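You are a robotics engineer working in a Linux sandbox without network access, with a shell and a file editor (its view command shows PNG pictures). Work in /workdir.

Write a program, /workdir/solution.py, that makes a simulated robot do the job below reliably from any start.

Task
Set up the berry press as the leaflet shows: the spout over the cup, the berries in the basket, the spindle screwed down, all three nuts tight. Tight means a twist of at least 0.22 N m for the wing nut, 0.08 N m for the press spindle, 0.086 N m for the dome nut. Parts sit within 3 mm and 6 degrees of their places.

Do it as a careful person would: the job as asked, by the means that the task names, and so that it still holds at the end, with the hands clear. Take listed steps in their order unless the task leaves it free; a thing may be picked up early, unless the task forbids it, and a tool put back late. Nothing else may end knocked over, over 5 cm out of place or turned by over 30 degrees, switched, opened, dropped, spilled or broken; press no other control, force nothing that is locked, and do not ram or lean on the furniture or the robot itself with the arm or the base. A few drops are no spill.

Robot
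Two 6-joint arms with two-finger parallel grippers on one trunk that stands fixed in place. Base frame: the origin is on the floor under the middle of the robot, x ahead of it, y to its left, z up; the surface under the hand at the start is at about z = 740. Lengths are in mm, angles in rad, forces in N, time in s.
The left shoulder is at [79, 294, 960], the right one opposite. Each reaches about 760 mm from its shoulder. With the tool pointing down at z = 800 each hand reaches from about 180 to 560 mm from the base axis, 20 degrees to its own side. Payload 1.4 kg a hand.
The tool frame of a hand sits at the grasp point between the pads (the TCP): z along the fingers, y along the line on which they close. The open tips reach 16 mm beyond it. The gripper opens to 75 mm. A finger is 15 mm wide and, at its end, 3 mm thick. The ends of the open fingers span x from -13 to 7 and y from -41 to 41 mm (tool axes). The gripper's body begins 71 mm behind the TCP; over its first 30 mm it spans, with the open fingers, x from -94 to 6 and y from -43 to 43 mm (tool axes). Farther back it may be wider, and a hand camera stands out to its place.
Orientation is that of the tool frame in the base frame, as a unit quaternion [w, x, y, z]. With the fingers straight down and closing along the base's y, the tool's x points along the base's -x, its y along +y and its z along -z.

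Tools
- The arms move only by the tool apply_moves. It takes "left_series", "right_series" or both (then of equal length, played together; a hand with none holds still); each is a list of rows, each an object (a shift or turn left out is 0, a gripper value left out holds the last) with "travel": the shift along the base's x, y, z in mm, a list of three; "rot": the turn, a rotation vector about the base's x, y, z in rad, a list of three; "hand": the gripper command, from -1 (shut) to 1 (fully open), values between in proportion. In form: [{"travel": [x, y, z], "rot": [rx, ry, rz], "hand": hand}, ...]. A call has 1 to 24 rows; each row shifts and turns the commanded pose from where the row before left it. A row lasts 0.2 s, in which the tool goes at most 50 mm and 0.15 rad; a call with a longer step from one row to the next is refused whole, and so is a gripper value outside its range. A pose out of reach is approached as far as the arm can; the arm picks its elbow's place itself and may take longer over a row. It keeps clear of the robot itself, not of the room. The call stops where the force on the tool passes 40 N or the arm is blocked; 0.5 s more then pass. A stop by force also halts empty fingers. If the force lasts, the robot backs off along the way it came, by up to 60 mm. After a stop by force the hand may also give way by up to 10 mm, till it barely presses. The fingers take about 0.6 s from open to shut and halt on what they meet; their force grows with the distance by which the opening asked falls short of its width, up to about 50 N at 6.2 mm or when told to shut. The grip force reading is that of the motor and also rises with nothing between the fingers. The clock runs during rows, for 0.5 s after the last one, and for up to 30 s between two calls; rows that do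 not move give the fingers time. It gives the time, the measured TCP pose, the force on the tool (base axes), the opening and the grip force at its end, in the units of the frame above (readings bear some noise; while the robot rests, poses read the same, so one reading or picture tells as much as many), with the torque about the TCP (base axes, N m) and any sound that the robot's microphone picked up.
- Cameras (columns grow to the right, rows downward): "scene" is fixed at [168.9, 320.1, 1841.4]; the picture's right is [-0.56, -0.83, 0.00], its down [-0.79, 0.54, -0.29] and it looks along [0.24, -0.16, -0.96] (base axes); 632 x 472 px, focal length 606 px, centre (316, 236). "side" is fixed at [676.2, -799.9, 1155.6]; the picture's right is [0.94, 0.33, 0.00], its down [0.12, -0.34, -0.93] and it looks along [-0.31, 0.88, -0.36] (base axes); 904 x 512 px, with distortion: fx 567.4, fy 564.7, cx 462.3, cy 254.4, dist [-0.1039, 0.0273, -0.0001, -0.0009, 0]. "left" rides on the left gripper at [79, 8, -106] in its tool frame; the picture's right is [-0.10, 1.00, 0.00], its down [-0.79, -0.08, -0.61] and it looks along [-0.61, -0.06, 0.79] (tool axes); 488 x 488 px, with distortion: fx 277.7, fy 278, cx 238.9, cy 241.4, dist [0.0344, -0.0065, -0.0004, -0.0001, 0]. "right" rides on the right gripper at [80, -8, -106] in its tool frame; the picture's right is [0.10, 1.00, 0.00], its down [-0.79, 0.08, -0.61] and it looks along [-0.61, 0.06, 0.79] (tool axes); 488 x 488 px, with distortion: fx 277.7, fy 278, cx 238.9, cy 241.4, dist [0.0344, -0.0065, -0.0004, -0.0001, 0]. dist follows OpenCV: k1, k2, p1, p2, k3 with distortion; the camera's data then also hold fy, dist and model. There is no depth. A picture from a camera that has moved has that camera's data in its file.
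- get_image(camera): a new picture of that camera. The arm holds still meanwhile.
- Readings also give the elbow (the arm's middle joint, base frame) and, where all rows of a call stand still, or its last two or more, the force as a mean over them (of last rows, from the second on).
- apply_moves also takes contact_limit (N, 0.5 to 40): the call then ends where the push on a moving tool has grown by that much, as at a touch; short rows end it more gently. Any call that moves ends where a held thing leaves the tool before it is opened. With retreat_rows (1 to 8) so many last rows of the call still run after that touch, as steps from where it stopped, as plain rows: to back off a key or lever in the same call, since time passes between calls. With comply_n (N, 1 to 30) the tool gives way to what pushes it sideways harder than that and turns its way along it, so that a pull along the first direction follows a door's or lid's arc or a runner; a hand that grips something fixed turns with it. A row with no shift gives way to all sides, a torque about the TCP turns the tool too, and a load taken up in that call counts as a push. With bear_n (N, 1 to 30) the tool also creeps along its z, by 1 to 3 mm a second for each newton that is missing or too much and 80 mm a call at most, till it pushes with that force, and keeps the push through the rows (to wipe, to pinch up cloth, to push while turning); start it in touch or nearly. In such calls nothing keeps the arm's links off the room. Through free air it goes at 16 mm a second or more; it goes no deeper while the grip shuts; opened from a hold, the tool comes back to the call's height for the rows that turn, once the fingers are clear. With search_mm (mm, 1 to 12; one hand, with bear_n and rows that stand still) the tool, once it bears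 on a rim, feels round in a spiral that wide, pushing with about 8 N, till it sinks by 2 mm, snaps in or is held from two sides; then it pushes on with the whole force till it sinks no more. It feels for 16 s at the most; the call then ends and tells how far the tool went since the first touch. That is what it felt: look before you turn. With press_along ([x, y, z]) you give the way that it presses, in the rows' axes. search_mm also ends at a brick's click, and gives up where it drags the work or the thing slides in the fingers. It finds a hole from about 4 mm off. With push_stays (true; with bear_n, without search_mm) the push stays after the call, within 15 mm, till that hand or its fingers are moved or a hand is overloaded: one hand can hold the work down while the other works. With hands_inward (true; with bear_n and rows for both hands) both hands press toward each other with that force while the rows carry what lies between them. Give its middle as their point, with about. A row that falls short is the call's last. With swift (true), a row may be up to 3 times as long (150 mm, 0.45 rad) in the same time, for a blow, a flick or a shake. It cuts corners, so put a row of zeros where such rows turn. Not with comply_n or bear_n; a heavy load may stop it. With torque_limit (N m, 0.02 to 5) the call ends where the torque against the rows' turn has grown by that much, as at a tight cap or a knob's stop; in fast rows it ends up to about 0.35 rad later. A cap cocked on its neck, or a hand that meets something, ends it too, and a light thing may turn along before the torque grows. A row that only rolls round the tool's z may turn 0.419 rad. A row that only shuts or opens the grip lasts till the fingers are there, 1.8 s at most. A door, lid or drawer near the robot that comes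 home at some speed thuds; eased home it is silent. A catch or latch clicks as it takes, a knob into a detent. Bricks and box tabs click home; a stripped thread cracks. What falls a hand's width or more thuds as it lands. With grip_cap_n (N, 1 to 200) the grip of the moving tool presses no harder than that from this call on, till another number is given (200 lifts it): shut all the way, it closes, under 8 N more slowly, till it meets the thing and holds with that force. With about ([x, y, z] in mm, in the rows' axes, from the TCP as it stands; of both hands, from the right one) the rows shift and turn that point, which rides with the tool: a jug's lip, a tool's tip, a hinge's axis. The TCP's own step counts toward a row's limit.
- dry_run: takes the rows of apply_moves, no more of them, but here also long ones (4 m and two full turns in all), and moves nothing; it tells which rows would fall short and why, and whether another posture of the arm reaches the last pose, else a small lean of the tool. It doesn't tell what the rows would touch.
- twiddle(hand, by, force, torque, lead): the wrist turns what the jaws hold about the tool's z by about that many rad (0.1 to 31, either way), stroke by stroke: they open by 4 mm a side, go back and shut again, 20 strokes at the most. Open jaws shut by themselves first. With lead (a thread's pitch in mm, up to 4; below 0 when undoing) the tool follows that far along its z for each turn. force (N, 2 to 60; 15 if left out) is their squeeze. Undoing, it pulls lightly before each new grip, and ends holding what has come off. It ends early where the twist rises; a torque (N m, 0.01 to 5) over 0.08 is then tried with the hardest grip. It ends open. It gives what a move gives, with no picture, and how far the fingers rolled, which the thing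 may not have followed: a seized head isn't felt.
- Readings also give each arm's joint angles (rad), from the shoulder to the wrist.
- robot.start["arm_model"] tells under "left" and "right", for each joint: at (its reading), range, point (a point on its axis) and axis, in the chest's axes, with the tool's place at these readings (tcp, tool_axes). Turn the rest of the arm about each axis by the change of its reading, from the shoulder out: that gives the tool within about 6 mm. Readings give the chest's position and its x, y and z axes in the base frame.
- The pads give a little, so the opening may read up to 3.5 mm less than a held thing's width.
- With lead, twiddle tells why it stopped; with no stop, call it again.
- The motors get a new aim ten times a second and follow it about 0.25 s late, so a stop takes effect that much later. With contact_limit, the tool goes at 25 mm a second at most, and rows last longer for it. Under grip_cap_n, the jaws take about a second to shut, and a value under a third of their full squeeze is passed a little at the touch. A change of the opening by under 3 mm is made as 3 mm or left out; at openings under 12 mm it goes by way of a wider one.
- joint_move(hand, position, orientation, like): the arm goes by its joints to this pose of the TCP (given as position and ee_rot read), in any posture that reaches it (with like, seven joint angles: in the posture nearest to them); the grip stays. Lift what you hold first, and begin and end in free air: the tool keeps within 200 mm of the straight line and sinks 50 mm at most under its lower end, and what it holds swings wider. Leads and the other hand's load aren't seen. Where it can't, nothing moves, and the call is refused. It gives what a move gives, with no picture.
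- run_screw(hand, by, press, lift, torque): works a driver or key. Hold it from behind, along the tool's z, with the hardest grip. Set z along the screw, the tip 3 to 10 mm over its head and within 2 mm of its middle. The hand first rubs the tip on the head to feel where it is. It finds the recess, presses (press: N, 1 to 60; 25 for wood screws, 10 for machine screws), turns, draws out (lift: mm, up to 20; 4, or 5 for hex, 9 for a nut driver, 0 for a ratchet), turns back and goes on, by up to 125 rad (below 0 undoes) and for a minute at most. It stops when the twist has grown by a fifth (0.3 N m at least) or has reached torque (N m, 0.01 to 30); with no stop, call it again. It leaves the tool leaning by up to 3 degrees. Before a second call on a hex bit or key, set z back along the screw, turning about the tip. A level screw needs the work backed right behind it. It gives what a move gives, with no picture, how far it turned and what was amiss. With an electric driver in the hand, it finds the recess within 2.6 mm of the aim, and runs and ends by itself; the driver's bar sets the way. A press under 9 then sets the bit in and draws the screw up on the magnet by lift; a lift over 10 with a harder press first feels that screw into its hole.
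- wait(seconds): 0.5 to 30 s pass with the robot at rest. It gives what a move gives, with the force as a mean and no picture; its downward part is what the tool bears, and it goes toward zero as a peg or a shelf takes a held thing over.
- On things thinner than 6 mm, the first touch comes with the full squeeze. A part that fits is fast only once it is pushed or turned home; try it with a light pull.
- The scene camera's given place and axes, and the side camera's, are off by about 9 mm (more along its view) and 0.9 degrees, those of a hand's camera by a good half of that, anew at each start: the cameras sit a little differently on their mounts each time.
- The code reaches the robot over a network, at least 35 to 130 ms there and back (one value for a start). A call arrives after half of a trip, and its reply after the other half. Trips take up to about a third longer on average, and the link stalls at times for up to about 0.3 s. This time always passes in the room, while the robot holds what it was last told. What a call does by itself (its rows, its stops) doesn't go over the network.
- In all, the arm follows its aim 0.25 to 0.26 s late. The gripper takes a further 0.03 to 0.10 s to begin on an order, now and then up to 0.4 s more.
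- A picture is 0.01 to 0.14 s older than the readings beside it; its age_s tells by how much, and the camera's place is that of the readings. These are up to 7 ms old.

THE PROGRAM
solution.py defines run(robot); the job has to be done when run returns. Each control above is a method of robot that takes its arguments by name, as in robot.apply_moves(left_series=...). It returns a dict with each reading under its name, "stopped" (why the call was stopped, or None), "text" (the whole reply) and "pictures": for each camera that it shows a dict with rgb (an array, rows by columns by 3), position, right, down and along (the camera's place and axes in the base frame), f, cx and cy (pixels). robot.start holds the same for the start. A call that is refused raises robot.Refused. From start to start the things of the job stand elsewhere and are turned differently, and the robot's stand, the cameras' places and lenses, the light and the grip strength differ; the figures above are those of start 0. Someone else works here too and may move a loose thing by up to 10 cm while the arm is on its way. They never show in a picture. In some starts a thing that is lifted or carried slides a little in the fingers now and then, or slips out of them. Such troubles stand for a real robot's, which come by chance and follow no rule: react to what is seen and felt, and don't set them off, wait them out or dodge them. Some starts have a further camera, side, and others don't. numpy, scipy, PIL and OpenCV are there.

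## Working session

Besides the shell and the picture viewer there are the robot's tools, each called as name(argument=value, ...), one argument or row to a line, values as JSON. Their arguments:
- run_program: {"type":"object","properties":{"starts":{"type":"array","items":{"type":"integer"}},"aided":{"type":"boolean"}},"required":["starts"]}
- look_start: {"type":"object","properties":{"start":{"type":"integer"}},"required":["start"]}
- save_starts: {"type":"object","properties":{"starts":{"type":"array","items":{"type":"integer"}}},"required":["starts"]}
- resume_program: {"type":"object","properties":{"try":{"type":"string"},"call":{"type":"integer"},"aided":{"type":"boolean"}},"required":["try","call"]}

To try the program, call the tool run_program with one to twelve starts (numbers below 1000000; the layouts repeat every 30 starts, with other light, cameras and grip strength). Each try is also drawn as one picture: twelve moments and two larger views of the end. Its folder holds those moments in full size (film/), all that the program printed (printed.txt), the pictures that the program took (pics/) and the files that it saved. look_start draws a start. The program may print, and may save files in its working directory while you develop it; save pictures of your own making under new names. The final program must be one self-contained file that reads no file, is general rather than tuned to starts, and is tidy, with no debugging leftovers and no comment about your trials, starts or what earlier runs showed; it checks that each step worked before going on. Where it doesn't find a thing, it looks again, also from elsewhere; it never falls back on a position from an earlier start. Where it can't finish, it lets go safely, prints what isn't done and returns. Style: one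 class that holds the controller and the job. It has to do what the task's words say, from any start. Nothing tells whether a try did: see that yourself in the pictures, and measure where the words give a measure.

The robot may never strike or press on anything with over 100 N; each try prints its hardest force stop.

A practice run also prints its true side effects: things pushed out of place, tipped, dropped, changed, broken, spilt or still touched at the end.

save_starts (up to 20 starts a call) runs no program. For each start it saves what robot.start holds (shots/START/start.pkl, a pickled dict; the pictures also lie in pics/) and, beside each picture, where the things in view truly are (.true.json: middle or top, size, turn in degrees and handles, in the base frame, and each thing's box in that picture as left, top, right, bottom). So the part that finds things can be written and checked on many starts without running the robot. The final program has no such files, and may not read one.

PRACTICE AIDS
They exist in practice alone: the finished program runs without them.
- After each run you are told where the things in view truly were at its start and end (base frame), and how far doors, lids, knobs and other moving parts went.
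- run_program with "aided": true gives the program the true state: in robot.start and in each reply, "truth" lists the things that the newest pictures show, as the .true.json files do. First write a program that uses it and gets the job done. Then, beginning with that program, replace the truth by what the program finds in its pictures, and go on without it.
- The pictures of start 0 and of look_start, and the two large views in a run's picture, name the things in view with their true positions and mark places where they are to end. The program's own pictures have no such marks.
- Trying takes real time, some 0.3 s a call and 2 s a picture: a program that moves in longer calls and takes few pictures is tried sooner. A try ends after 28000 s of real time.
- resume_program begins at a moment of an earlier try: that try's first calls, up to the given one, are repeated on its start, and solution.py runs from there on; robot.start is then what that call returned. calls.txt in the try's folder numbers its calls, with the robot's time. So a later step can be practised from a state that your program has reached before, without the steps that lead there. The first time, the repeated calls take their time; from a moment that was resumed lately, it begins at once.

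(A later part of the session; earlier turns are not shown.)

```bash
cd /workdir && cat src/p1_geometry.py src/p2_models.py
```

```text
"""Sets up the berry press as its leaflet shows.

Every part is found by fitting its known edges to the pictures. The same fits calibrate the
hand cameras and the arms' joint readings, and steer each part onto its seat. The frame is
drawn within reach first, and parts that no hand can take straight to it are handed on by
way of the table. Lengths are in mm, angles in rad; poses are 4 x 4 matrices.
"""
from collections import namedtuple

import cv2
import numpy as np
from numpy.linalg import inv, norm
from scipy.spatial import ConvexHull

PI = np.pi
DEG = PI / 180
UP = np.array([0.0, 0.0, 1.0])
DOWN = np.diag([-1.0, 1.0, -1.0])
TABLE = 740.0


# ---------------------------------------------------------------- poses

def rot_x(a):
    c, s = np.cos(a), np.sin(a)
    return np.array([[1, 0, 0], [0, c, -s], [0, s, c]])


def rot_y(a):
    c, s = np.cos(a), np.sin(a)
    return np.array([[c, 0, s], [0, 1, 0], [-s, 0, c]])


def rot_z(a):
    c, s = np.cos(a), np.sin(a)
    return np.array([[c, -s, 0], [s, c, 0], [0, 0, 1]])


def rot_exp(vector):
    return cv2.Rodrigues(np.array(vector, float))[0]


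def rot_log(R):
    v = np.array([R[2, 1] - R[1, 2], R[0, 2] - R[2, 0], R[1, 0] - R[0, 1]]) / 2
    s, c = norm(v), (np.trace(R) - 1) / 2
    if s < 1e-6:
        return v if c > 0 else cv2.Rodrigues(np.ascontiguousarray(R))[0].ravel()
    return v * np.arctan2(s, c) / s


def rot_nearest(M):
    u, _, v = np.linalg.svd(M)
    return u @ v


def pose(R=None, p=(0, 0, 0)):
    T = np.eye(4)
    if R is not None:
        T[:3, :3] = R
    T[:3, 3] = p
    return T


def flat(x, y, yaw=0.0, z=TABLE):
    """The pose of something that stands upright."""
    return pose(rot_z(yaw), (x, y, z))


def apply(T, points):
    return np.asarray(points, float) @ T[:3, :3].T + T[:3, 3]


def shifted(T, d):
    T = T.copy()
    T[..., :3, 3] += d
    return T


def nudged(T, x):
    """T shifted by x[:3] and turned by x[3:] about its own origin, along the outer axes."""
    return pose(rot_exp(x[3:]) @ T[:3, :3], T[:3, 3] + x[:3])


def offset(T, T0):
    """The x for which nudged(T0, x) is T."""
    return np.concatenate([T[:3, 3] - T0[:3, 3], rot_log(T[:3, :3] @ T0[:3, :3].T)])


def turned(T, centre, vector):
    R = rot_exp(vector)
    return pose(R @ T[:3, :3], centre + R @ (T[:3, 3] - centre))


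def unit(v):
    return v / max(norm(v), 1e-9)


def wrap(a, period=2 * PI):
    return (a + period / 2) % period - period / 2


def yaw_of(T):
    return np.arctan2(T[1, 0], T[0, 0])


def lean_of(T):
    return np.arccos(np.clip(T[2, 2], -1, 1))


def aim(heading, tilt=0.0, roll=0.0):
    """A tool that points down, leans its tips toward the heading and rolls about itself."""
    return rot_z(heading) @ rot_y(-tilt) @ rot_z(roll) @ DOWN


# ---------------------------------------------------------------- solids with visible edges

class Lathe:
    """A solid of revolution. Its profile is a list of (r, z, weight of the circle there)."""

    def __init__(self, profile, T=None, outline=1.0, step=2.0):
        self.profile = np.array(profile, float)
        self.T = pose() if T is None else T
        self.back = inv(self.T)
        self.outline, self.step = outline, step
        self.circles = [np.zeros((0, 7))]
        for r, z, weight in self.profile:
            if r > 0 and weight > 0:
                n = int(np.clip(2 * PI * r / step, 16, 90))
                c, s = np.cos(np.arange(n) * 2 * PI / n), np.sin(np.arange(n) * 2 * PI / n)
                self.circles.append(np.stack([r * c, r * s, z + 0 * c, -s, c, 0 * c, weight + 0 * c], 1))

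    def edges(self, eye):
        """Rows of point, tangent and weight along the circles and the outline."""
        e = apply(self.back, eye)
        rows = list(self.circles)
        for (r0, z0, _), (r1, z1, _) in zip(self.profile, self.profile[1:]):
            if z1 - z0 > 0.9 and self.outline:
                c = (r0 + (r1 - r0) * (e[2] - z0) / (z1 - z0)) / (np.hypot(e[0], e[1]) + 1e-9)
                for side in (1, -1) if abs(c) < 1 else ():
                    u = rot_z(np.arctan2(e[1], e[0]) + side * np.arccos(c))[:, 0]
                    rows.append(line(u * r0 + z0 * UP, u * r1 + z1 * UP, self.outline, self.step))
        rows = np.vstack(rows)
        return np.hstack([apply(self.T, rows[:, :3]), rows[:, 3:6] @ self.T[:3, :3].T, rows[:, 6:]])

    def hides(self, points, eye):
        points = apply(self.back, points)
        rays = apply(self.back, eye) - points
        length = norm(rays, axis=1)
        (x, y, z), (dx, dy, dz) = points.T, rays.T / length
        hit = np.zeros(len(points), bool)
        with np.errstate(all="ignore"):
            for (r0, z0, _), (r1, z1, _) in zip(self.profile, self.profile[1:]):
                if z0 == z1:
                    t = (z0 - z) / dz
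                    r = np.hypot(x + t * dx, y + t * dy)
                    hit |= (t > 0.3) & (t < length) & ((r - r0) * (r - r1) <= 0)
                    continue
                k = (r1 - r0) / (z1 - z0)
                r, dr = r0 + k * (z - z0), k * dz
                a, b = dx * dx + dy * dy - dr * dr, x * dx + y * dy - r * dr
                root = np.sqrt(b * b - a * (x * x + y * y - r * r))
                for t in ((-b - root) / a, (-b + root) / a):
                    h = z + t * dz
                    hit |= (t > 0.3) & (t < length) & ((h - z0) * (h - z1) <= 0)
        return hit

    def distance(self, points):
        x, y, z = apply(self.back, points).T
        spans = np.diff(self.profile[:, :2], axis=0)
        d = np.stack([np.hypot(x, y), z], 1)[:, None] - self.profile[:-1, :2]
        along = np.clip((d * spans).sum(2) / (spans ** 2).sum(1), 0, 1)
        return norm(d - along[..., None] * spans, axis=2).min(1, initial=1e3)


class Hull:
    """A convex solid, with the rows of its visible edges."""

    def __init__(self, corners, lines=()):
        self.faces = np.unique(ConvexHull(np.array(corners, float)).equations.round(7), axis=0)
        self.rows = np.vstack([np.zeros((0, 7)), *lines])

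    def edges(self, eye):
        return self.rows

    def hides(self, points, eye):
        rays = eye - points
        length = norm(rays, axis=1)
        slope = rays / length[:, None] @ self.faces[:, :3].T + 1e-12
        t = (-0.02 - points @ self.faces[:, :3].T - self.faces[:, 3]) / slope
        leave = np.minimum(np.where(slope > 0, t, 1e9).min(1), length)
        return leave - np.maximum(np.where(slope < 0, t, 0).max(1), 0) > 0.2

    def distance(self, points):
        return (points @ self.faces[:, :3].T + self.faces[:, 3]).max(1)


def line(a, b, weight, step, trim=0.0):
    u, length = unit(b - a), norm(b - a) - 2 * trim
    n = int(length / step + 1.4)
    points = a + (trim + (np.arange(n)[:, None] + 0.5) * length / n) * u
    return np.hstack([points, np.tile([*u, weight], (n, 1))])


def prism(polygon, z0, z1, weights, T=None, step=2.0, trim=0.0):
    """weights: of the lower, the upper and the upright edges."""
    low, high = (apply(pose() if T is None else T, [(x, y, z) for x, y in polygon]) for z in (z0, z1))
    pairs = (zip(low, np.roll(low, 1, 0)), zip(high, np.roll(high, 1, 0)), zip(low, high))
    lines = [line(a, b, w, step, trim) for w, group in zip(weights, pairs) if w for a, b in group]
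    return Hull(np.vstack([low, high]), lines)


def box(x0, x1, y0, y1):
    return [(x0, y0), (x1, y0), (x1, y1), (x0, y1)]


def hidden(solids, points, eye):
    hit = np.zeros(len(points), bool)
    for solid in solids:
        hit |= solid.hides(points, eye)
    return hit



def outside(corners, points):
    """How far points of the plane lie outside the convex outline with these corners."""
    sides = ConvexHull(corners).equations
    return (points @ sides[:, :2].T + sides[:, 2]).max(-1)

# ---------------------------------------------------------------- the parts and the fingers
# Each part has its origin at the middle of its underside. The frame's origin lies under the
# press axis, with the posts along x and the cup toward -y.

POST_X, POST_TOP, SHOULDER, PLATTER, RING_Y = 80.0, 180.6, 152.7, 52.3, -92.8
BASE_PLATE = [(-104.5, 59.7), (-104.5, -60), (-40, -127.5), (40, -127.5), (104.5, -60), (104.5, 59.7)]

SOLIDS = {
    "frame": [
        prism(BASE_PLATE, 3.5, 12, (0.3, 1, 0), step=4, trim=12),
        Lathe([(22.6, 15.5, 0.5), (22.6, 12, 0.3)], pose(p=(0, RING_Y, 0)), 0, 3),
        Lathe([(25, 12, 0), (25, 45.4, 0), (56.7, 45.4, 0.5), (56.7, PLATTER, 1), (0, PLATTER, 0)], outline=0),
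        *[Lathe([(11, 12, 0), (11, 20.6, 0.5), (6.9, 25.4, 0.3), (6.9, SHOULDER, 1), (3.9, SHOULDER, 0.3),
                 (3.9, POST_TOP, 1), (0, POST_TOP, 0)], pose(p=(x, 0, 0)), step=2.5) for x in (-POST_X, POST_X)]],
    "cup": [Lathe([(0, 0, 0), (20.7, 0, 0.5), (22.5, 30.5, 0), (23.9, 31.5, 0.7), (23.9, 33, 0.7),
                   (21.5, 33.1, 1), (18.5, 3, 0.3), (0, 3, 0)])],
    "pan": [
        Lathe([(0, 0, 0), (49.3, 0, 0.5), (50, 20, 1), (46.9, 20, 1), (46.9, 4.2, 0.5), (3.7, 4.2, 0.5),
               (3.7, 11, 1), (0, 11, 0)], step=2.5),
        prism(box(-7.7, 7.7, -81.5, -50), 2, 12, (0.5, 1, 0), step=1.5)],
    "disc": [Lathe([(5.3, 0, 0.3), (26.5, 0, 0.6), (26.5, 9.2, 1), (5.3, 9.2, 1.5), (5.3, 0, 0)])],
    "basket": [Lathe([(27.1, 0, 0.3), (30, 0, 0.6), (30, 67, 1), (27.1, 67, 1), (27.1, 0, 0)])],
    "berries": [Lathe([(0, 0, 0), (19, 0, 0.7), (23, 9, 0), (23, 24, 0), (20, 37, 0.3), (0, 41, 0)])],
    "plate": [Lathe([(0, 0, 0), (26.5, 0, 0.5), (26.5, 9, 1), (10, 9.9, 0.6), (10, 32, 1), (0, 32, 0)])],
    "yoke": [
        prism(box(-93.7, 93.7, -11.9, 11.9), 0, 15.5, (0.7, 1, 0.5), step=2.5, trim=1),
        Lathe([(11.9, 15.5, 0.6), (11.9, 20.2, 1), (7.4, 20.2, 1), (7.4, 15.5, 0)], step=1.5),
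        *[Lathe([(4.7, 15.6, 1.5)], pose(p=(x, 0, 0))) for x in (-POST_X, POST_X)]],
    "wing": [
        Lathe([(0, 0, 0), (9, 0, 0.7), (9.2, 10.3, 1), (4.4, 10.3, 1), (4.4, 2, 0), (0, 2, 0)], step=1.5),
        *[prism([(8 * s, 2.4), (18.2 * s, 7.6), (20.6 * s, 18.8), (13.5 * s, 21.3), (8.3 * s, 11)], -2, 2,
                (1, 1, 1), pose(rot_x(PI / 2)), 1.5) for s in (-1, 1)]],
    "spindle": [Lathe([(0, 0, 0), (5.3, 0, 1), (6.8, 1.5, 0), (6.8, 44.2, 0.3), (13.1, 44.2, 1), (13.1, 56.1, 1),
                       (3.8, 56.1, 0.3), (3.8, 74, 1), (0, 74, 0)], step=1.5)],
    "handle": [
        Lathe([(4.4, 0, 0.5), (13.9, 0, 1), (13.9, 10, 0.6), (4.4, 10, 1), (4.4, 0, 0)], step=1.5),
        *[Lathe([(3.8, 13, 0), (3.85, 27.1, 0), (5.1, 30.1, 0), (5.1, 36.6, 0), (2.7, 38.5, 0.7), (0, 39, 0)],
                pose(rot_z(k * PI / 2) @ rot_y(PI / 2), (0, 0, 5.2)), step=1.5) for k in range(4)]],
    "dome": [Lathe([(0, 0, 0), (9.5, 0, 1), (9.5, 7.9, 0.5), (9.05, 8.9, 0), (9.05, 12, 0.3), (6.9, 16, 0.3),
                    (4.6, 19.1, 0.3), (0, 19.1, 0)], step=1.2)],
    "leaflet": [prism([(-96, 0), (97, 0), (60, 265), (50, 265)], -210, 210, (1, 1, 1), pose(rot_z(PI / 2) @ rot_x(PI / 2)), 12)],
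    "holder": [Lathe([(0, 0, 0), (28, 0, 0.6), (28, 25.8, 1), (7.8, 25.8, 1), (7.8, 4, 0.2), (0, 4, 0)])],
}

# Sections of a finger in the tool frame: z and thickness at its front, x, y and z of its back edge.
FINGER = [(15, 2.95, 5.1, 0.06, 15), (8, 4.27, -3.5, 0.04, 14.42), (-2, 6.0, -10.56, 0.15, 7.37),
          (-12, 7.85, -16.35, 0.19, 1.09), (-28, 14.51, -24.57, 0.78, -7.79),
          (-44, 21.21, -32.81, 1.35, -16.75), (-56, 26.01, -40.34, 1.82, -25.32)]
RAIL = Hull([(x, y, z) for x in (-94, 9) for y in (-110, 110) for z in (-100, -55)])


def finger_solids(gap, pad=0.0):
    """Both fingers at this opening; with pad, widened by that much to mask what lies near them."""
    solids = []
    for s in (-1, 1):
        cuts = [np.array([(7.09, s * (gap / 2 + thick + pad), z + pad), (xb, s * (gap / 2 + yb - pad), zb + pad),
                          (7.09, s * (gap / 2 + 0.39 - 0.06 * z - pad), z + pad)]) for z, thick, xb, yb, zb in FINGER]
        if pad:
            cuts.append(cuts[-1] + [(0, 0, -2), (-30, 0, -32), (0, 0, -2)])
            solids += [Hull(np.vstack(cuts[:4])), Hull(np.vstack(cuts[3:]))]
            continue
        for a, b in zip(cuts, cuts[1:]):
            lines = [line(p, q, w, 1.5) for p, q, w in zip(a, b, (1, 1, 0.3))]
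            solids.append(Hull(np.vstack([a, b]), lines + [line(a[0], a[2], 3, 1.5)] * (a is cuts[0])))
    return solids



def pinch(point, heading, tilt, depth):
    """The tool's pose that has the middle of the pads at point and the tips depth below it."""
    back = depth if abs(tilt) > 50 * DEG else (depth - 5.25 * abs(np.sin(tilt))) / (np.cos(tilt) + 0.41 * np.sin(tilt))
    R = aim(heading, tilt)
    return pose(R, point - R @ (1.75 - 0.41 * back, 0, 15.3 - back))


Grip = namedtuple("Grip", "turns places depth width spare force weight")
TILTS = np.array([-25, -12, 0, 15, 25, 35, 42, 48]) * DEG
RIM = [(48.5 * rot_z(a)[:, 0] + 14 * UP, a + side) for a in np.arange(-3, 16) * 15 * DEG for side in (PI / 2, -PI / 2)]

# How each part is held: how many turns leave it alike, the points and headings of the pads,
# how far the tips reach below these, its width, the spare opening, the squeeze and its weight.
GRIPS = {
    "cup": Grip(24, [(22 * UP, 0)], 13, 44, 20, 25, 0.5),
    "pan": Grip(1, RIM, 7.5, 3, 22, 200, 2.1),
    "disc": Grip(24, [(5.5 * UP, 0)], 4, 53, 20, 200, 0.2),
    "basket": Grip(24, [(50 * UP, 0)], 13, 60, 15, 25, 1.5),
    "berries": Grip(24, [(29 * UP, 0)], 6, 46, 24, 5, 0.4),
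    "plate": Grip(24, [(23 * UP, 0)], 8, 20, 22, 200, 0.7),
    "yoke": Grip(2, [((x, 0, 9), 0) for x in (0, -30, 30, -60, 60, -84, 84)], 7, 24, 22, 200, 4.6),
    "wing": Grip(2, [(6 * UP, 0)], 4.5, 18.4, 22, 200, 0.2),
    "spindle": Grip(24, [(50 * UP, 0)], 8, 26, 22, 200, 1.0),
    "handle": Grip(4, [(5.5 * UP, PI / 4)], 4, 27.8, 18, 200, 0.5),
    "dome": Grip(24, [(6.5 * UP, 0)], 5, 19, 22, 200, 0.2),
}

# A thread's pitch, the height over its seat at which it takes, and the twist that makes it tight.
Thread = namedtuple("Thread", "pitch start tight")
THREADS = {"wing": Thread(1.25, 7.8, 0.22), "spindle": Thread(2.0, 29.5, 0.08), "dome": Thread(1.25, 4, 0.086)}
RESTS = {"spindle": pose(rot_y(81.6 * DEG), (-37, 0, 6.5))}


class Part:
    """A thing on the table. It lies at spot (x, y, yaw), sits at seat in the frame, or is in a hand."""

    def __init__(self, name, slot):
        self.name, self.kind, self.slot = name, name.split()[0], slot
        self.solids, self.grip = SOLIDS[self.kind], GRIPS.get(self.kind)
        self.rest = RESTS.get(self.kind, pose())
        self.spot = self.seat = None
        self.points = np.vstack([solid.edges(np.array([900.0, 300, 0]))[:, :3] for solid in self.solids])
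        self.cloud = self.points[::len(self.points) // 90 + 1]
        self.size = norm(self.points, axis=1).max()
        if self.grip:
            tilts = np.array([-125, -110, -95, -82, -65, -50, 48, 55, 65, 82, 95, 110, 128]) * DEG if self.kind == "spindle" else TILTS
            grasps = [pinch(np.array(p, float), a, t, self.grip.depth) for p, a in self.grip.places for t in tilts]
            turns = [pose(rot_z(2 * PI * k / self.grip.turns)) for k in range(self.grip.turns)]
            self.grasps = np.array(turns) @ np.array(grasps)[:, None]

    def footprint(self, T):
        """The corners of the outline that the part has from above at the pose T."""
        return cv2.convexHull(apply(T, self.points)[:, :2].astype(np.float32))[:, 0].astype(float)

    def lift(self):
        """How far above its hold the hand hovers on the table."""
        return 45.0 if self.rest[2, 2] < 0.9 else max(45.0, self.points[:, 2].max() - self.grip.places[0][0][2] + 35)
```

```bash
cd /workdir && cat src/p3_vision.py src/p4_arm.py
```

```text
# ---------------------------------------------------------------- pictures

class View:
    """A picture with the pose of its camera, and the means to fit known solids to it."""

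    def __init__(self, picture, T=None):
        axes = np.stack([picture["right"], picture["down"], picture["along"]], 1)
        self.T = pose(rot_nearest(axes), picture["position"]) if T is None else T
        self.focal = np.array([picture["f"], picture.get("fy", picture["f"])])
        self.centre = np.array([picture["cx"], picture["cy"]])
        self.dist = np.array(picture.get("dist", np.zeros(5)), float)
        self.rgb = np.asarray(picture["rgb"])
        self.smooth = cv2.GaussianBlur(self.rgb.astype(np.float32), (0, 0), 0.6)
        self.blockers = []
        self.strengths = None

    def project(self, points):
        local = (np.asarray(points, float) - self.T[:3, 3]) @ self.T[:3, :3]
        depth = np.maximum(local[..., 2], 1e-3)
        x, y = local[..., 0] / depth, local[..., 1] / depth
        r = np.minimum(x * x + y * y, 3)
        k1, k2, p1, p2, k3 = self.dist
        g = 1 + r * (k1 + r * (k2 + r * k3))
        u, v = x * g + 2 * p1 * x * y + p2 * (r + 2 * x * x), y * g + p1 * (r + 2 * y * y) + 2 * p2 * x * y
        return np.stack([u, v], -1) * self.focal + self.centre

    def inside(self, pixels, margin=3):
        return ((pixels > margin) & (pixels < np.array(self.rgb.shape[1::-1]) - 1 - margin)).all(-1)

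    def samples(self, solids, T, others=()):
        """The visible edge points of solids at T: points, pixels, normals in the picture, weights."""
        eye = self.T[:3, 3]
        local_eye = apply(inv(T), eye)
        rows = np.vstack([solid.edges(local_eye) for solid in solids])
        points = apply(T, rows[:, :3])
        pixels = self.project(points)
        seen = self.inside(pixels) & ((points - eye) @ self.T[:3, 2] > 15)
        for group, place in [(solids, T), *self.blockers, *others]:
            back = inv(place)
            seen[seen] = ~hidden(group, apply(back, points[seen]), apply(back, eye))
        rows, pixels = rows[seen], pixels[seen]
        tangent = self.project(apply(T, rows[:, :3] + 0.2 * rows[:, 3:6])) - pixels
        length = norm(tangent, axis=1) + 1e-9
        normals = np.stack([tangent[:, 1], -tangent[:, 0]], 1) / length[:, None]
        return points[seen], pixels, normals, rows[:, 6] * np.minimum(5 * length, 1)

    def nearest_edges(self, pixels, normals, spread):
        """For each pixel, how far along its normal the likeliest edge lies, and how clear it is."""
        reach = np.ceil(2.2 * spread)
        steps = np.arange(-reach - 0.5, reach + 0.6, 0.5)
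        colour = 0
        for aside in (-1.2, 0, 1.2):
            grid = pixels[:, None] + steps[:, None] * normals[:, None] + aside * (normals[:, None, ::-1] * (-1, 1))
            colour = colour + cv2.remap(self.smooth, grid.astype(np.float32), None, cv2.INTER_LINEAR,
                                        borderMode=cv2.BORDER_REPLICATE) / 3
        slope = (colour[:, 2:] - colour[:, :-2]) / (colour.mean(1, keepdims=True) + 15)
        grey = slope.mean(2, keepdims=True)
        g = np.sqrt(grey[..., 0] ** 2 + 3 * ((slope - grey) ** 2).sum(2))
        left, mid, right, steps = g[:, :-2], g[:, 1:-1], g[:, 2:], steps[2:-2]
        peak = mid * ((mid >= left) & (mid > right))
        best = np.arange(len(g)), (peak / (peak + 0.12) * np.exp(-0.5 * (steps / spread) ** 2)).argmax(1)
        bend = np.minimum(left[best] - 2 * mid[best] + right[best], -1e-6)
        distance = steps[best[1]] + 0.25 * np.clip((left[best] - right[best]) / bend, -1, 1)
        return distance, peak[best] ** 2 / (peak[best] ** 2 + 0.07 ** 2)

    def fit(self, solids, T, mean, covariance, others=(), spreads=(3, 2, 1.5, 1.2, 1, 1)):
        """Refines the pose T, given the covariance of its offset from mean.

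        Returns the pose, the covariance that is left, and the share of the visible edges that was
        found. Edges may all seem a little too far out or in, which is allowed for as a seventh unknown.
        """
        prior = np.zeros((7, 7))
        prior[:6, :6], prior[6, 6] = inv(covariance), 1 / 0.15 ** 2
        for spread in spreads:
            points, pixels, normals, weights = self.samples(solids, T, others)
            if len(points) < 12:
                return T, covariance, 0.0
            distance, clear = self.nearest_edges(pixels, normals, spread)
            G = np.stack([((self.project(points + 0.01 * e) - pixels) * normals).sum(1) * 100 for e in np.eye(3)], 1)
            outward = pixels - pixels.mean(0)
            swell = (outward * normals).sum(1) / norm(outward, axis=1).mean()
            J = np.column_stack([G, np.cross(points - T[:3, 3], G), swell])
            x, x0 = np.zeros(7), np.append(offset(T, mean), 0)
            for _ in range(5):
                trust = weights * clear / (1 + (2 * (distance - J @ x) / spread) ** 2) ** 1.5 / spread ** 2
                left = inv(J.T * trust @ J + prior)
                x = left @ (J.T * trust @ distance - prior @ x0)
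            T = nudged(T, x[:6])
        found = weights * clear * np.exp(-0.5 * ((distance - J @ x) / 0.8) ** 2)
        return T, left[:6, :6], found.sum() / weights.sum()

    def edge_strengths(self):
        """How clear an edge lies at each pixel, for each of twelve directions of its normal."""
        if self.strengths is None:
            image = cv2.GaussianBlur(self.smooth, (0, 0), 0.5)
            level = cv2.GaussianBlur(image, (0, 0), 3) + 15
            slopes = [cv2.Sobel(image, cv2.CV_32F, dx, 1 - dx, scale=1 / 8) / level for dx in (1, 0)]
            greys = [s.mean(2, keepdims=True) for s in slopes]
            gx, gy = (np.concatenate([g, 1.73 * (s - g)], 2) for s, g in zip(slopes, greys))
            xx, yy, xy = (gx * gx).sum(2), (gy * gy).sum(2), (gx * gy).sum(2)
            turns = [(float(np.cos(a)), float(np.sin(a))) for a in np.arange(12) * PI / 12]
            across = [np.sqrt(np.maximum(c * c * xx + s * s * yy + 2 * c * s * xy, 0)) for c, s in turns]
            clean = [np.maximum(across[k] - 1.5 * across[k - 6], 0) for k in range(12)]
            self.strengths = np.stack([cv2.GaussianBlur(g / (g + 0.04), (0, 0), 1.0) for g in clean])
        return self.strengths

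    def search(self, solids, poses, shifts, others=(), most=160):
        """The best of the shifts for each of the poses, as (score, pose), the best first."""
        strengths, found = self.edge_strengths(), []
        for T in poses:
            points, _, normals, weights = self.samples(solids, T, others)
            if len(points) < 12:
                continue
            some = np.linspace(0, len(points) - 1, min(most, len(points))).astype(int)
            bins = np.rint(np.arctan2(normals[some, 1], normals[some, 0]) * 12 / PI).astype(int) % 12
            pixels = np.rint(self.project(points[some] + shifts[:, None])).astype(int)
            u, v = (np.clip(pixels[..., i], 0, strengths.shape[2 - i] - 1) for i in (0, 1))
            scores = strengths[bins, v, u] @ weights[some] / (weights[some].sum() + 5)
            found.append((scores.max(), shifted(T, shifts[scores.argmax()])))
        return sorted(found, key=lambda item: -item[0])


def disc_of_shifts(radius, step, heights=(0,)):
    ticks = np.arange(-(radius // step), radius // step + 1) * step
    return np.array([(x, y, z) for x in ticks for y in ticks for z in heights if np.hypot(x, y) <= radius], float)



# ---------------------------------------------------------------- an arm

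JOINT_LOW = np.array([-2.58, -1.53, 0.33, -1.535, 0.04, -2.059])
JOINT_HIGH = np.array([3.01, 2.05, 2.9, 1.535, 3.1, 2.059])
WRIST_TO_TCP = np.array([-44.0, 0.0, -166.3])
UPPER_ARM, FOREARM = 264.0, np.array([245.0, 0.0, 60.0])
STIFFNESS = np.array([80.0, 80.0, 80.0, 10.0, 10.0, 10.0]) * 1000
FRICTION = np.array([4.2, 6.5, 7.5, 6.8, 7, 6.2]) / 1000
PLAY = np.array([0.1, 0.1, 0.15, 0.2, 0.2, 0.2]) * DEG
ERROR_MEAN = np.array([0, 0, 0, 0, 0, 0, 0.6, 0, 0, 0]) * DEG
ERROR_SPREAD = np.array([1.5, 1.0, 1.0, 1.8, 2.5, 3.0, 0.4, 0.4, 0.4, 0.3]) * DEG
BODY = np.array([(-44, 0, -125, 37), (-44, 0, -166, 38), (50, 0, -118, 10), (20, 0, -122, 10),
                 *[(x, y, z, 12) for x, z in ((89, -106), (73, -120)) for y in (-11, 11)],
                 *[(x, y, -86, 15) for x in (-80, -56, -32, -8) for y in (-29, 0, 29)]], float)
FINGER_BALLS = np.array([(x, r - 0.3, z, r)
                         for z, r in ((13, 2.4), (7, 2.7), (0, 3.2), (-8, 4), (-17, 5), (-28, 7.5), (-42, 10.5), (-60, 13))
                         for x in np.linspace(7 - r, 1.4 * r - 3.5 - 0.95 * (14.5 - z), 2 if z > 10 else 4)])


def hand_balls(gap):
    """Balls (x, y, z, r) in the tool frame that cover the gripper, its camera and its fingers."""
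    finger = FINGER_BALLS + (0, gap / 2, 0, 0)
    return np.vstack([BODY, finger, finger * (1, -1, 1, 1)])


def moved_balls(T, balls):
    return np.column_stack([apply(T, balls[:, :3]), balls[:, 3]])


class Arm:
    """What is known of one arm: its kinematics, the errors of its readings, its camera and its load.

    A "reading" is a set of joint angles as the motors count them; a pose is where the tool truly is.
    """

    def __init__(self, name, slot):
        self.name, self.slot = name, slot
        s = self.side = 1 if name == "left" else -1
        self.base = np.array([60.0, 300.0 * s, 960.0])
        axes = [(-0.0975 * s, 0.9952, 0), (-0.7869, -0.0771 * s, -0.6123), (-0.6094, -0.0597 * s, 0.7906)]
        self.mount = pose(rot_nearest(np.transpose(axes)), (79.6, 7.9 * s, -106.5))
        self.errors = ERROR_MEAN.copy()
        self.q = self.command = None
        self.gap, self.calls = 75.0, 0
        self.load = self.load_pose = None

    def chain(self, q):
        """The tool's pose by the readings, and balls that cover the arm."""
        R = rot_z(-self.side * q[0])
        shoulder = self.base + 20 * R[:, 0]
        elbow = shoulder + R @ rot_y(q[1])[:, 2] * UPPER_ARM
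        wrist = elbow + R @ rot_y(q[1] + q[2] - PI / 2) @ FOREARM
        R = R @ rot_y(q[1] + q[2] + q[3] - PI)
        knuckle = wrist - 74 * R[:, 2]
        centres = [*np.linspace(shoulder, elbow, 6)[2:], *np.linspace(elbow, wrist, 6)[1:], knuckle + 45 * R[:, 0]]
        R = R @ rot_x(self.side * (q[4] - PI / 2)) @ rot_z(self.side * q[5])
        return pose(R @ DOWN, knuckle + R @ WRIST_TO_TCP), np.column_stack([centres, np.full(10, 42.0)])

    def forward(self, q):
        return self.chain(q)[0]

    def inverse(self, T):
        """The readings for one or many tool poses. Out of reach, the elbow's lies beyond its limit."""
        R = T[..., :3, :3] * (-1, 1, -1)
        x, y, z = np.moveaxis(T[..., :3, 3] - R @ WRIST_TO_TCP - self.base, -1, 0)
        heading = np.arctan2(y, x)
        c, s = np.cos(heading)[..., None], np.sin(heading)[..., None]
        ahead, aside = c * R[..., 0, :] + s * R[..., 1, :], c * R[..., 1, :] - s * R[..., 0, :]
        pitch = np.arctan2(ahead[..., 2], R[..., 2, 2])
        swing, roll = np.arcsin(np.clip(-aside[..., 2], -1, 1)), np.arctan2(aside[..., 0], aside[..., 1])
        r, z, length = np.hypot(x, y) - 20 + 74 * np.sin(pitch), z + 74 * np.cos(pitch), norm(FOREARM)
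        bend = np.arccos(np.clip((r * r + z * z - UPPER_ARM ** 2 - length ** 2) / (2 * UPPER_ARM * length), -1, 1))
        q2 = np.arctan2(r, z) - np.arctan2(length * np.sin(bend), UPPER_ARM + length * np.cos(bend))
        q3 = bend + np.arctan2(FOREARM[2], FOREARM[0])
        side = self.side
        return np.stack([-side * heading, q2, q3, pitch - q2 - q3 + PI, PI / 2 + side * swing, side * roll], -1)

    @staticmethod
    def levers(q):
        """How much gravity bends each of the four middle joints."""
        elbow, hand = np.sin(q[..., 1] + q[..., 2] - 0.24), np.sin(q[..., 1] + q[..., 2] + q[..., 3])
        return np.stack([0.65 * np.sin(q[..., 1]) + 0.45 * elbow + 0.15 * hand, elbow + 0.35 * hand, hand,
                         np.cos(q[..., 4])], -1)

    def friction(self, q):
        """How far each moving joint trails its command."""
        return FRICTION + (0, 0.008 * abs(self.levers(q)[0]), 0, 0, 0, 0)

    def error(self, q):
        """True minus read joint angles: fixed offsets, and sag."""
        error = np.zeros_like(q) + self.errors[:6]
        error[..., 1:5] += self.errors[6:] * self.levers(q)
        return error

    def tool(self, q=None):
        q = self.q if q is None else q
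        return self.forward(q + self.error(q))

    def solve(self, T):
        """The readings at which the tool truly has the pose T."""
        q = self.inverse(T)
        return q - self.error(q - self.error(q))

    def slack(self, T):
        """How far the joint nearest to its limit is from it, with the tool at T."""
        q = self.solve(T)
        slack = np.minimum(q - JOINT_LOW, JOINT_HIGH - q).min(-1)
        return np.where(self.inverse(T)[..., 2] < 0.3, -1, slack)

    def bearing(self, p):
        return np.arctan2(p[1] - self.base[1], p[0] - self.base[0])

    def distance(self, p):
        return np.hypot(p[0] - self.base[0], p[1] - self.base[1])

    def jacobian(self, q, point=None):
        """Shift and turn, for each joint, of the tool or of a point that rides with it."""
        T = self.forward(q)
        J = np.stack([offset(self.forward(q + 1e-5 * e), T) * 1e5 for e in np.eye(6)], 1)
        if point is not None:
            J[:3] += np.cross(J[3:].T, point - T[:3, 3]).T
        return J

    def push(self, q, force):
        """How far the commands have to lead the joints for the tool to push with this force."""
        return self.jacobian(q)[:3].T @ force / STIFFNESS if np.any(force) else 0
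```

```bash
cd /workdir && cat src/p5_control.py
```

```text
# ---------------------------------------------------------------- the job

RELAY_COST = 9

# The leaflet's steps: the part that each one sits on, its place from there, and how high above that it enters.
SEATS = {
    "cup": (None, (0, RING_Y, 12), 3.5),
    "pan": (None, (0, 0, PLATTER), 6.3),
    "disc": ("pan", (0, 0, 4), 6.8),
    "basket": ("disc", (0, 0, 0), 9.2),
    "berries": ("basket", (0, 0, 9.2), 58),
    "plate": ("basket", (0, 0, 50.5), 16.5),
    "yoke": (None, (0, 0, SHOULDER), POST_TOP - SHOULDER),
    "wing 1": (None, (-POST_X, 0, SHOULDER + 15.5), 12.4),
    "wing 2": (None, (POST_X, 0, SHOULDER + 15.5), 12.4),
    "spindle": ("yoke", (0, 0, -14), 34.2),
    "handle": ("spindle", (0, 0, 56.1), 17.9),
    "dome": ("spindle", (0, 0, 66.1), 7.9),
}
ORDER = list(SEATS)


class Trouble(Exception):
    """A step did not go as it should."""


class BerryPress:
    def __init__(self, robot):
        self.robot = robot
        self.left, self.right = self.arms = Arm("left", slice(0, 10)), Arm("right", slice(10, 20))
        names = ["frame", "holder", "leaflet", *ORDER]
        self.parts = {name: Part(name, slice(20 + 3 * i, 23 + 3 * i)) for i, name in enumerate(names)}
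        self.frame = self.parts["frame"]
        self.covariance = np.diag(np.concatenate([ERROR_SPREAD, ERROR_SPREAD, np.ones(3 * len(names))]) ** 2)
        self.reply = None
        self.read(robot.start)
        for arm in self.arms:
            arm.command = arm.forward(arm.q)

    # ------------------------------------------------------------ controls

    def read(self, reply):
        self.reply = reply
        for arm in self.arms:
            w, *v = unit(np.array(reply[arm.name + "_ee_rot"], float))
            R = rot_exp(2 * np.arctan2(norm(v), w) * unit(np.array(v)))
            arm.q = arm.inverse(pose(R, reply[arm.name + "_position"]))
            arm.gap = reply[arm.name + "_finger_gap"]
        return reply

    def force(self, arm):
        return np.array(self.reply[arm.name + "_contact_force"], float)

    def send(self, arm, commands, gaps=None, **options):
        """Commands a series of readings, a row for each. Returns why it stopped, if it did."""
        rows, last = [], arm.command
        for i, q in enumerate(commands):
            T = arm.forward(np.clip(q, JOINT_LOW - (0, 0, 0.03, 0, 0, 0), JOINT_HIGH))
            step = offset(T, last)
            n = int(max(norm(step[:3]) / 49, norm(step[3:]) / (0.44 if options.get("swift") else 0.148))) + 1
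            row = {"travel": (step[:3] / n).tolist(), "rot": (step[3:] / n).tolist()}
            if gaps is not None and gaps[i] is not None:
                row["hand"] = float(np.clip(gaps[i] / 37.5 - 1, -1, 1))
            rows += [row] * n
            last = T
        for i in range(0, len(rows), 24):
            arm.calls += 1
            if self.read(self.robot.apply_moves(**{arm.name + "_series": rows[i:i + 24]}, **options))["stopped"]:
                arm.command = arm.forward(arm.q)
                return self.reply["stopped"]
        arm.command = last
        return None

    def resync(self, arm):
        """The robot's commanded pose creeps from call to call; this sets it to what it is meant to be."""
        v = rot_log(arm.command[:3, :3])
        turn = [float(np.cos(norm(v) / 2)), *(np.sin(norm(v) / 2) * unit(v)).tolist()]
        try:
            self.read(self.robot.joint_move(hand=arm.name, position=arm.command[:3, 3].tolist(), orientation=turn,
                                            like=self.reply[arm.name + "_joint angles"]))
            arm.calls = 0
        except self.robot.Refused:
            pass

    def commands(self, arm, path, force=0):
        """The commands that lead the joints through these readings against friction and the load's weight."""
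        force = force + UP * (arm.load.grip.weight if arm.load else 0)
        commands, ways, path = [], np.zeros(6), np.array([arm.q, *path])
        for i, q in enumerate(path[1:]):
            ahead = path[i + 1:] - path[i]
            far = np.abs(ahead) > 0.003
            ways = np.where(far.any(0), np.sign(ahead[far.argmax(0), range(6)]), ways)
            commands.append(q + ways * arm.friction(q) + arm.push(q, force))
        return commands

    def follow(self, arm, path, gap=None, force=0, **options):
        """Leads the joints through a series of readings; a stop on the way is trouble."""
        stopped = self.send(arm, self.commands(arm, path, force), [gap] * len(path), **options)
        if stopped:
            raise Trouble("the %s arm was stopped: %s" % (arm.name, stopped))

    @staticmethod
    def straight(arm, start, end, pace):
        """Readings along a straight line, about pace mm apart and closer toward the end."""
        step = offset(end, start)
        n = int(max(norm(step[:3]) / pace, norm(step[3:]) / 0.12)) + 1
        shares = [*np.arange(1, n) / n, 1 - 0.45 / n, 1 - 0.15 / n, 1] if norm(step[:3]) > 5 * n else np.arange(1, n + 1) / n
        return [arm.solve(nudged(start, step * share)) for share in shares]

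    def slide(self, arm, T, pace=15.0, **options):
        self.follow(arm, self.straight(arm, arm.tool(), T, pace), **options)

    def land(self, arm, T, lead=(), tolerance=2.0):
        """Follows the readings in lead, then comes down on the pose T; again if it ends too high or aside."""
        target = T
        for _ in range(3):
            self.follow(arm, [*lead, *(arm.solve(shifted(target, h * UP)) for h in (8, 4, 1.5, 0))])
            miss = offset(T, arm.tool())[:3]
            print("   land", miss)
            if np.abs(miss).max() < tolerance:
                break
            target, lead = shifted(target, 0.6 * miss), [arm.solve(shifted(T, 9 * UP))]
        return miss

    def fingers(self, arm, gap, squeeze=200):
        self.send(arm, [arm.q, arm.q], [None, gap], grip_cap_n=squeeze)

    # ------------------------------------------------------------ where things are

    def pose_of(self, part):
        for arm in self.arms:
            if arm.load is part:
                return arm.tool() @ arm.load_pose
        if part.seat is not None:
            return self.pose_of(self.frame) @ part.seat
        return None if part.spot is None else flat(*part.spot) @ part.rest

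    def standing(self, but=()):
        """The parts with known places that are in no hand."""
        return [part for part in self.parts.values()
                if (part.spot is not None or part.seat is not None) and part not in but]

    def unsettle(self, part, spread, turn):
        """Forgets what is known of a part's spot, but for this much."""
        self.covariance[part.slot] = self.covariance[:, part.slot] = 0
        self.covariance[part.slot, part.slot] = np.diag([spread, spread, turn]) ** 2

    def look(self, arm):
        view = View(self.robot.get_image(camera=arm.name)["pictures"][arm.name], arm.tool() @ arm.mount)
        view.blockers = [(finger_solids(arm.gap, 1.2) + [RAIL], arm.tool())]
        return view

    def screens(self, view, part, T):
        """The other parts that may hide this one."""
        eye = view.T[:3, 3]
        found = []
        for other in self.standing([part]) + [arm.load for arm in self.arms if arm.load not in (None, part)]:
            place = self.pose_of(other)
            ray, to = T[:3, 3] - eye, place[:3, 3] - eye
            if norm(to - ray * np.clip(to @ ray / (ray @ ray), 0, 1)) < part.size + other.size:
                found.append((other.solids, place))
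        return found

    def fit_mount(self, arm, pictures):
        """Finds where the camera sits on the hand from the fingers in (picture, opening) pairs."""
        nominal = arm.mount
        prior = np.diag(1 / np.array([4, 4, 4, 0.005, 0.005, 0.005]) ** 2)
        views = [(View(picture), finger_solids(gap)) for picture, gap in pictures]
        for spread in (12, 9, 6, 4, 3, 2, 1.5, 1, 1):
            rows = []
            for view, solids in views:
                view.T = arm.mount
                points, pixels, normals, weights = view.samples(solids, pose())
                distance, clear = view.nearest_edges(pixels, normals, spread)
                G = np.stack([((pixels - view.project(points + 0.01 * e)) * normals).sum(1) * 100 for e in np.eye(3)], 1)
                rows.append(np.column_stack([G, np.cross(points - arm.mount[:3, 3], G), distance, weights * clear]))
            rows = np.vstack(rows)
            J, distance, x = rows[:, :6], rows[:, 6], np.zeros(6)
            for _ in range(4):
                trust = rows[:, 7] / (1 + (2 * (distance - J @ x) / spread) ** 2) ** 1.5 * 1.3 / spread ** 2
                x = np.linalg.solve(J.T * trust @ J + prior, J.T * trust @ distance - prior @ offset(arm.mount, nominal))
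            arm.mount = nudged(arm.mount, x)
        return (rows[:, 7] * (np.abs(distance - J @ x) < 0.7)).sum() / rows[:, 7].sum()

    def expect(self, arm, part):
        """How a part's seeming pose depends on what is unknown, and the covariance of that pose."""
        p = self.pose_of(part)[:3, 3]
        J = arm.jacobian(arm.q, p)
        H = np.zeros((6, len(self.covariance)))
        H[:, arm.slot] = -np.hstack([J, J[:, 1:5] * arm.levers(arm.q)])
        H[:, part.slot] = np.transpose([np.eye(6)[0], np.eye(6)[1], [part.spot[1] - p[1], p[0] - part.spot[0], 0, 0, 0, 1]])
        return H, H @ self.covariance @ H.T + J * PLAY ** 2 @ J.T + np.diag([0.3] * 3 + [0.003] * 3) ** 2

    def sight(self, arm, view, part, enough=0.35):
        """Fits a part on the table to a hand's picture, and learns from it about the part and the arm.

        Returns where the part is for this hand, or None where it isn't seen as expected.
        """
        mean = self.pose_of(part)
        H, S = self.expect(arm, part)
        others = self.screens(view, part, mean)
        radius = np.clip(2.5 * np.sqrt(max(S[0, 0], S[1, 1])), 4, 45)
        turn = 0 if part.grip and part.grip.turns > 4 and part.kind != "spindle" else min(2.5 * np.sqrt(S[5, 5]), PI)
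        step = min(3 / part.size, 0.2) * (1 + turn)
        poses = [flat(*part.spot + (0, 0, k * step)) @ part.rest for k in np.arange(-(turn // step), turn // step + 1)]
        heights = np.array([-1.5, 0, 1.5]) * np.sqrt(S[2, 2]) if S[2, 2] > 9 else [0]
        found = view.search(part.solids, poses, disc_of_shifts(radius, max(1.0, radius / 22), heights), others)
        if not found:
            return None
        spreads = (6, 4, 3, 2, 1.5, 1, 1) if S[3, 3] + S[4, 4] > 0.02 ** 2 and part.size > 60 else (3, 2, 1.5, 1.2, 1, 1)
        T, left, share = view.fit(part.solids, found[0][1], mean, S, others, spreads)
        x = offset(T, mean)
        self.note(view, part, T, others, share, x, x @ inv(S) @ x)
        if share < enough or x @ inv(S) @ x > 30:
            return None
        gain = self.covariance @ H.T @ inv(S)
        self.covariance -= gain @ (S - left) @ gain.T
        change, before = gain @ x, arm.tool()
        for each in self.arms:
            each.errors += change[each.slot]
        for each in self.parts.values():
            if each.spot is not None:
                each.spot += change[each.slot]
        shift = arm.tool() @ inv(before)
        view.T = shift @ view.T
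        view.blockers = [(solids, shift @ place) for solids, place in view.blockers]
        return shift @ T

    def refit(self, view, part, mean, spread, lean, turn, axes=np.eye(3)):
        """Fits a part that is near the pose mean. Returns its pose, and the share of its edges found."""
        others = self.screens(view, part, mean)
        covariance = np.diag([0, 0, 0, lean, lean, turn]) ** 2.0
        covariance[:3, :3] = axes * np.square(spread) @ axes.T
        shifts = disc_of_shifts(2.5, 0.25) * spread @ axes.T
        step = 2 / part.size
        poses = [mean @ pose(rot_z(k * step)) for k in np.arange(-(2 * turn // step), 2 * turn // step + 1)]
        found = view.search(part.solids, poses, shifts, others)
        if not found:
            return mean, 0.0
        T, _, share = view.fit(part.solids, found[0][1], mean, covariance, others)
        self.note(view, part, T, others, share, offset(T, mean), 0)
        return T, share

    def note(self, *_):
        pass
```

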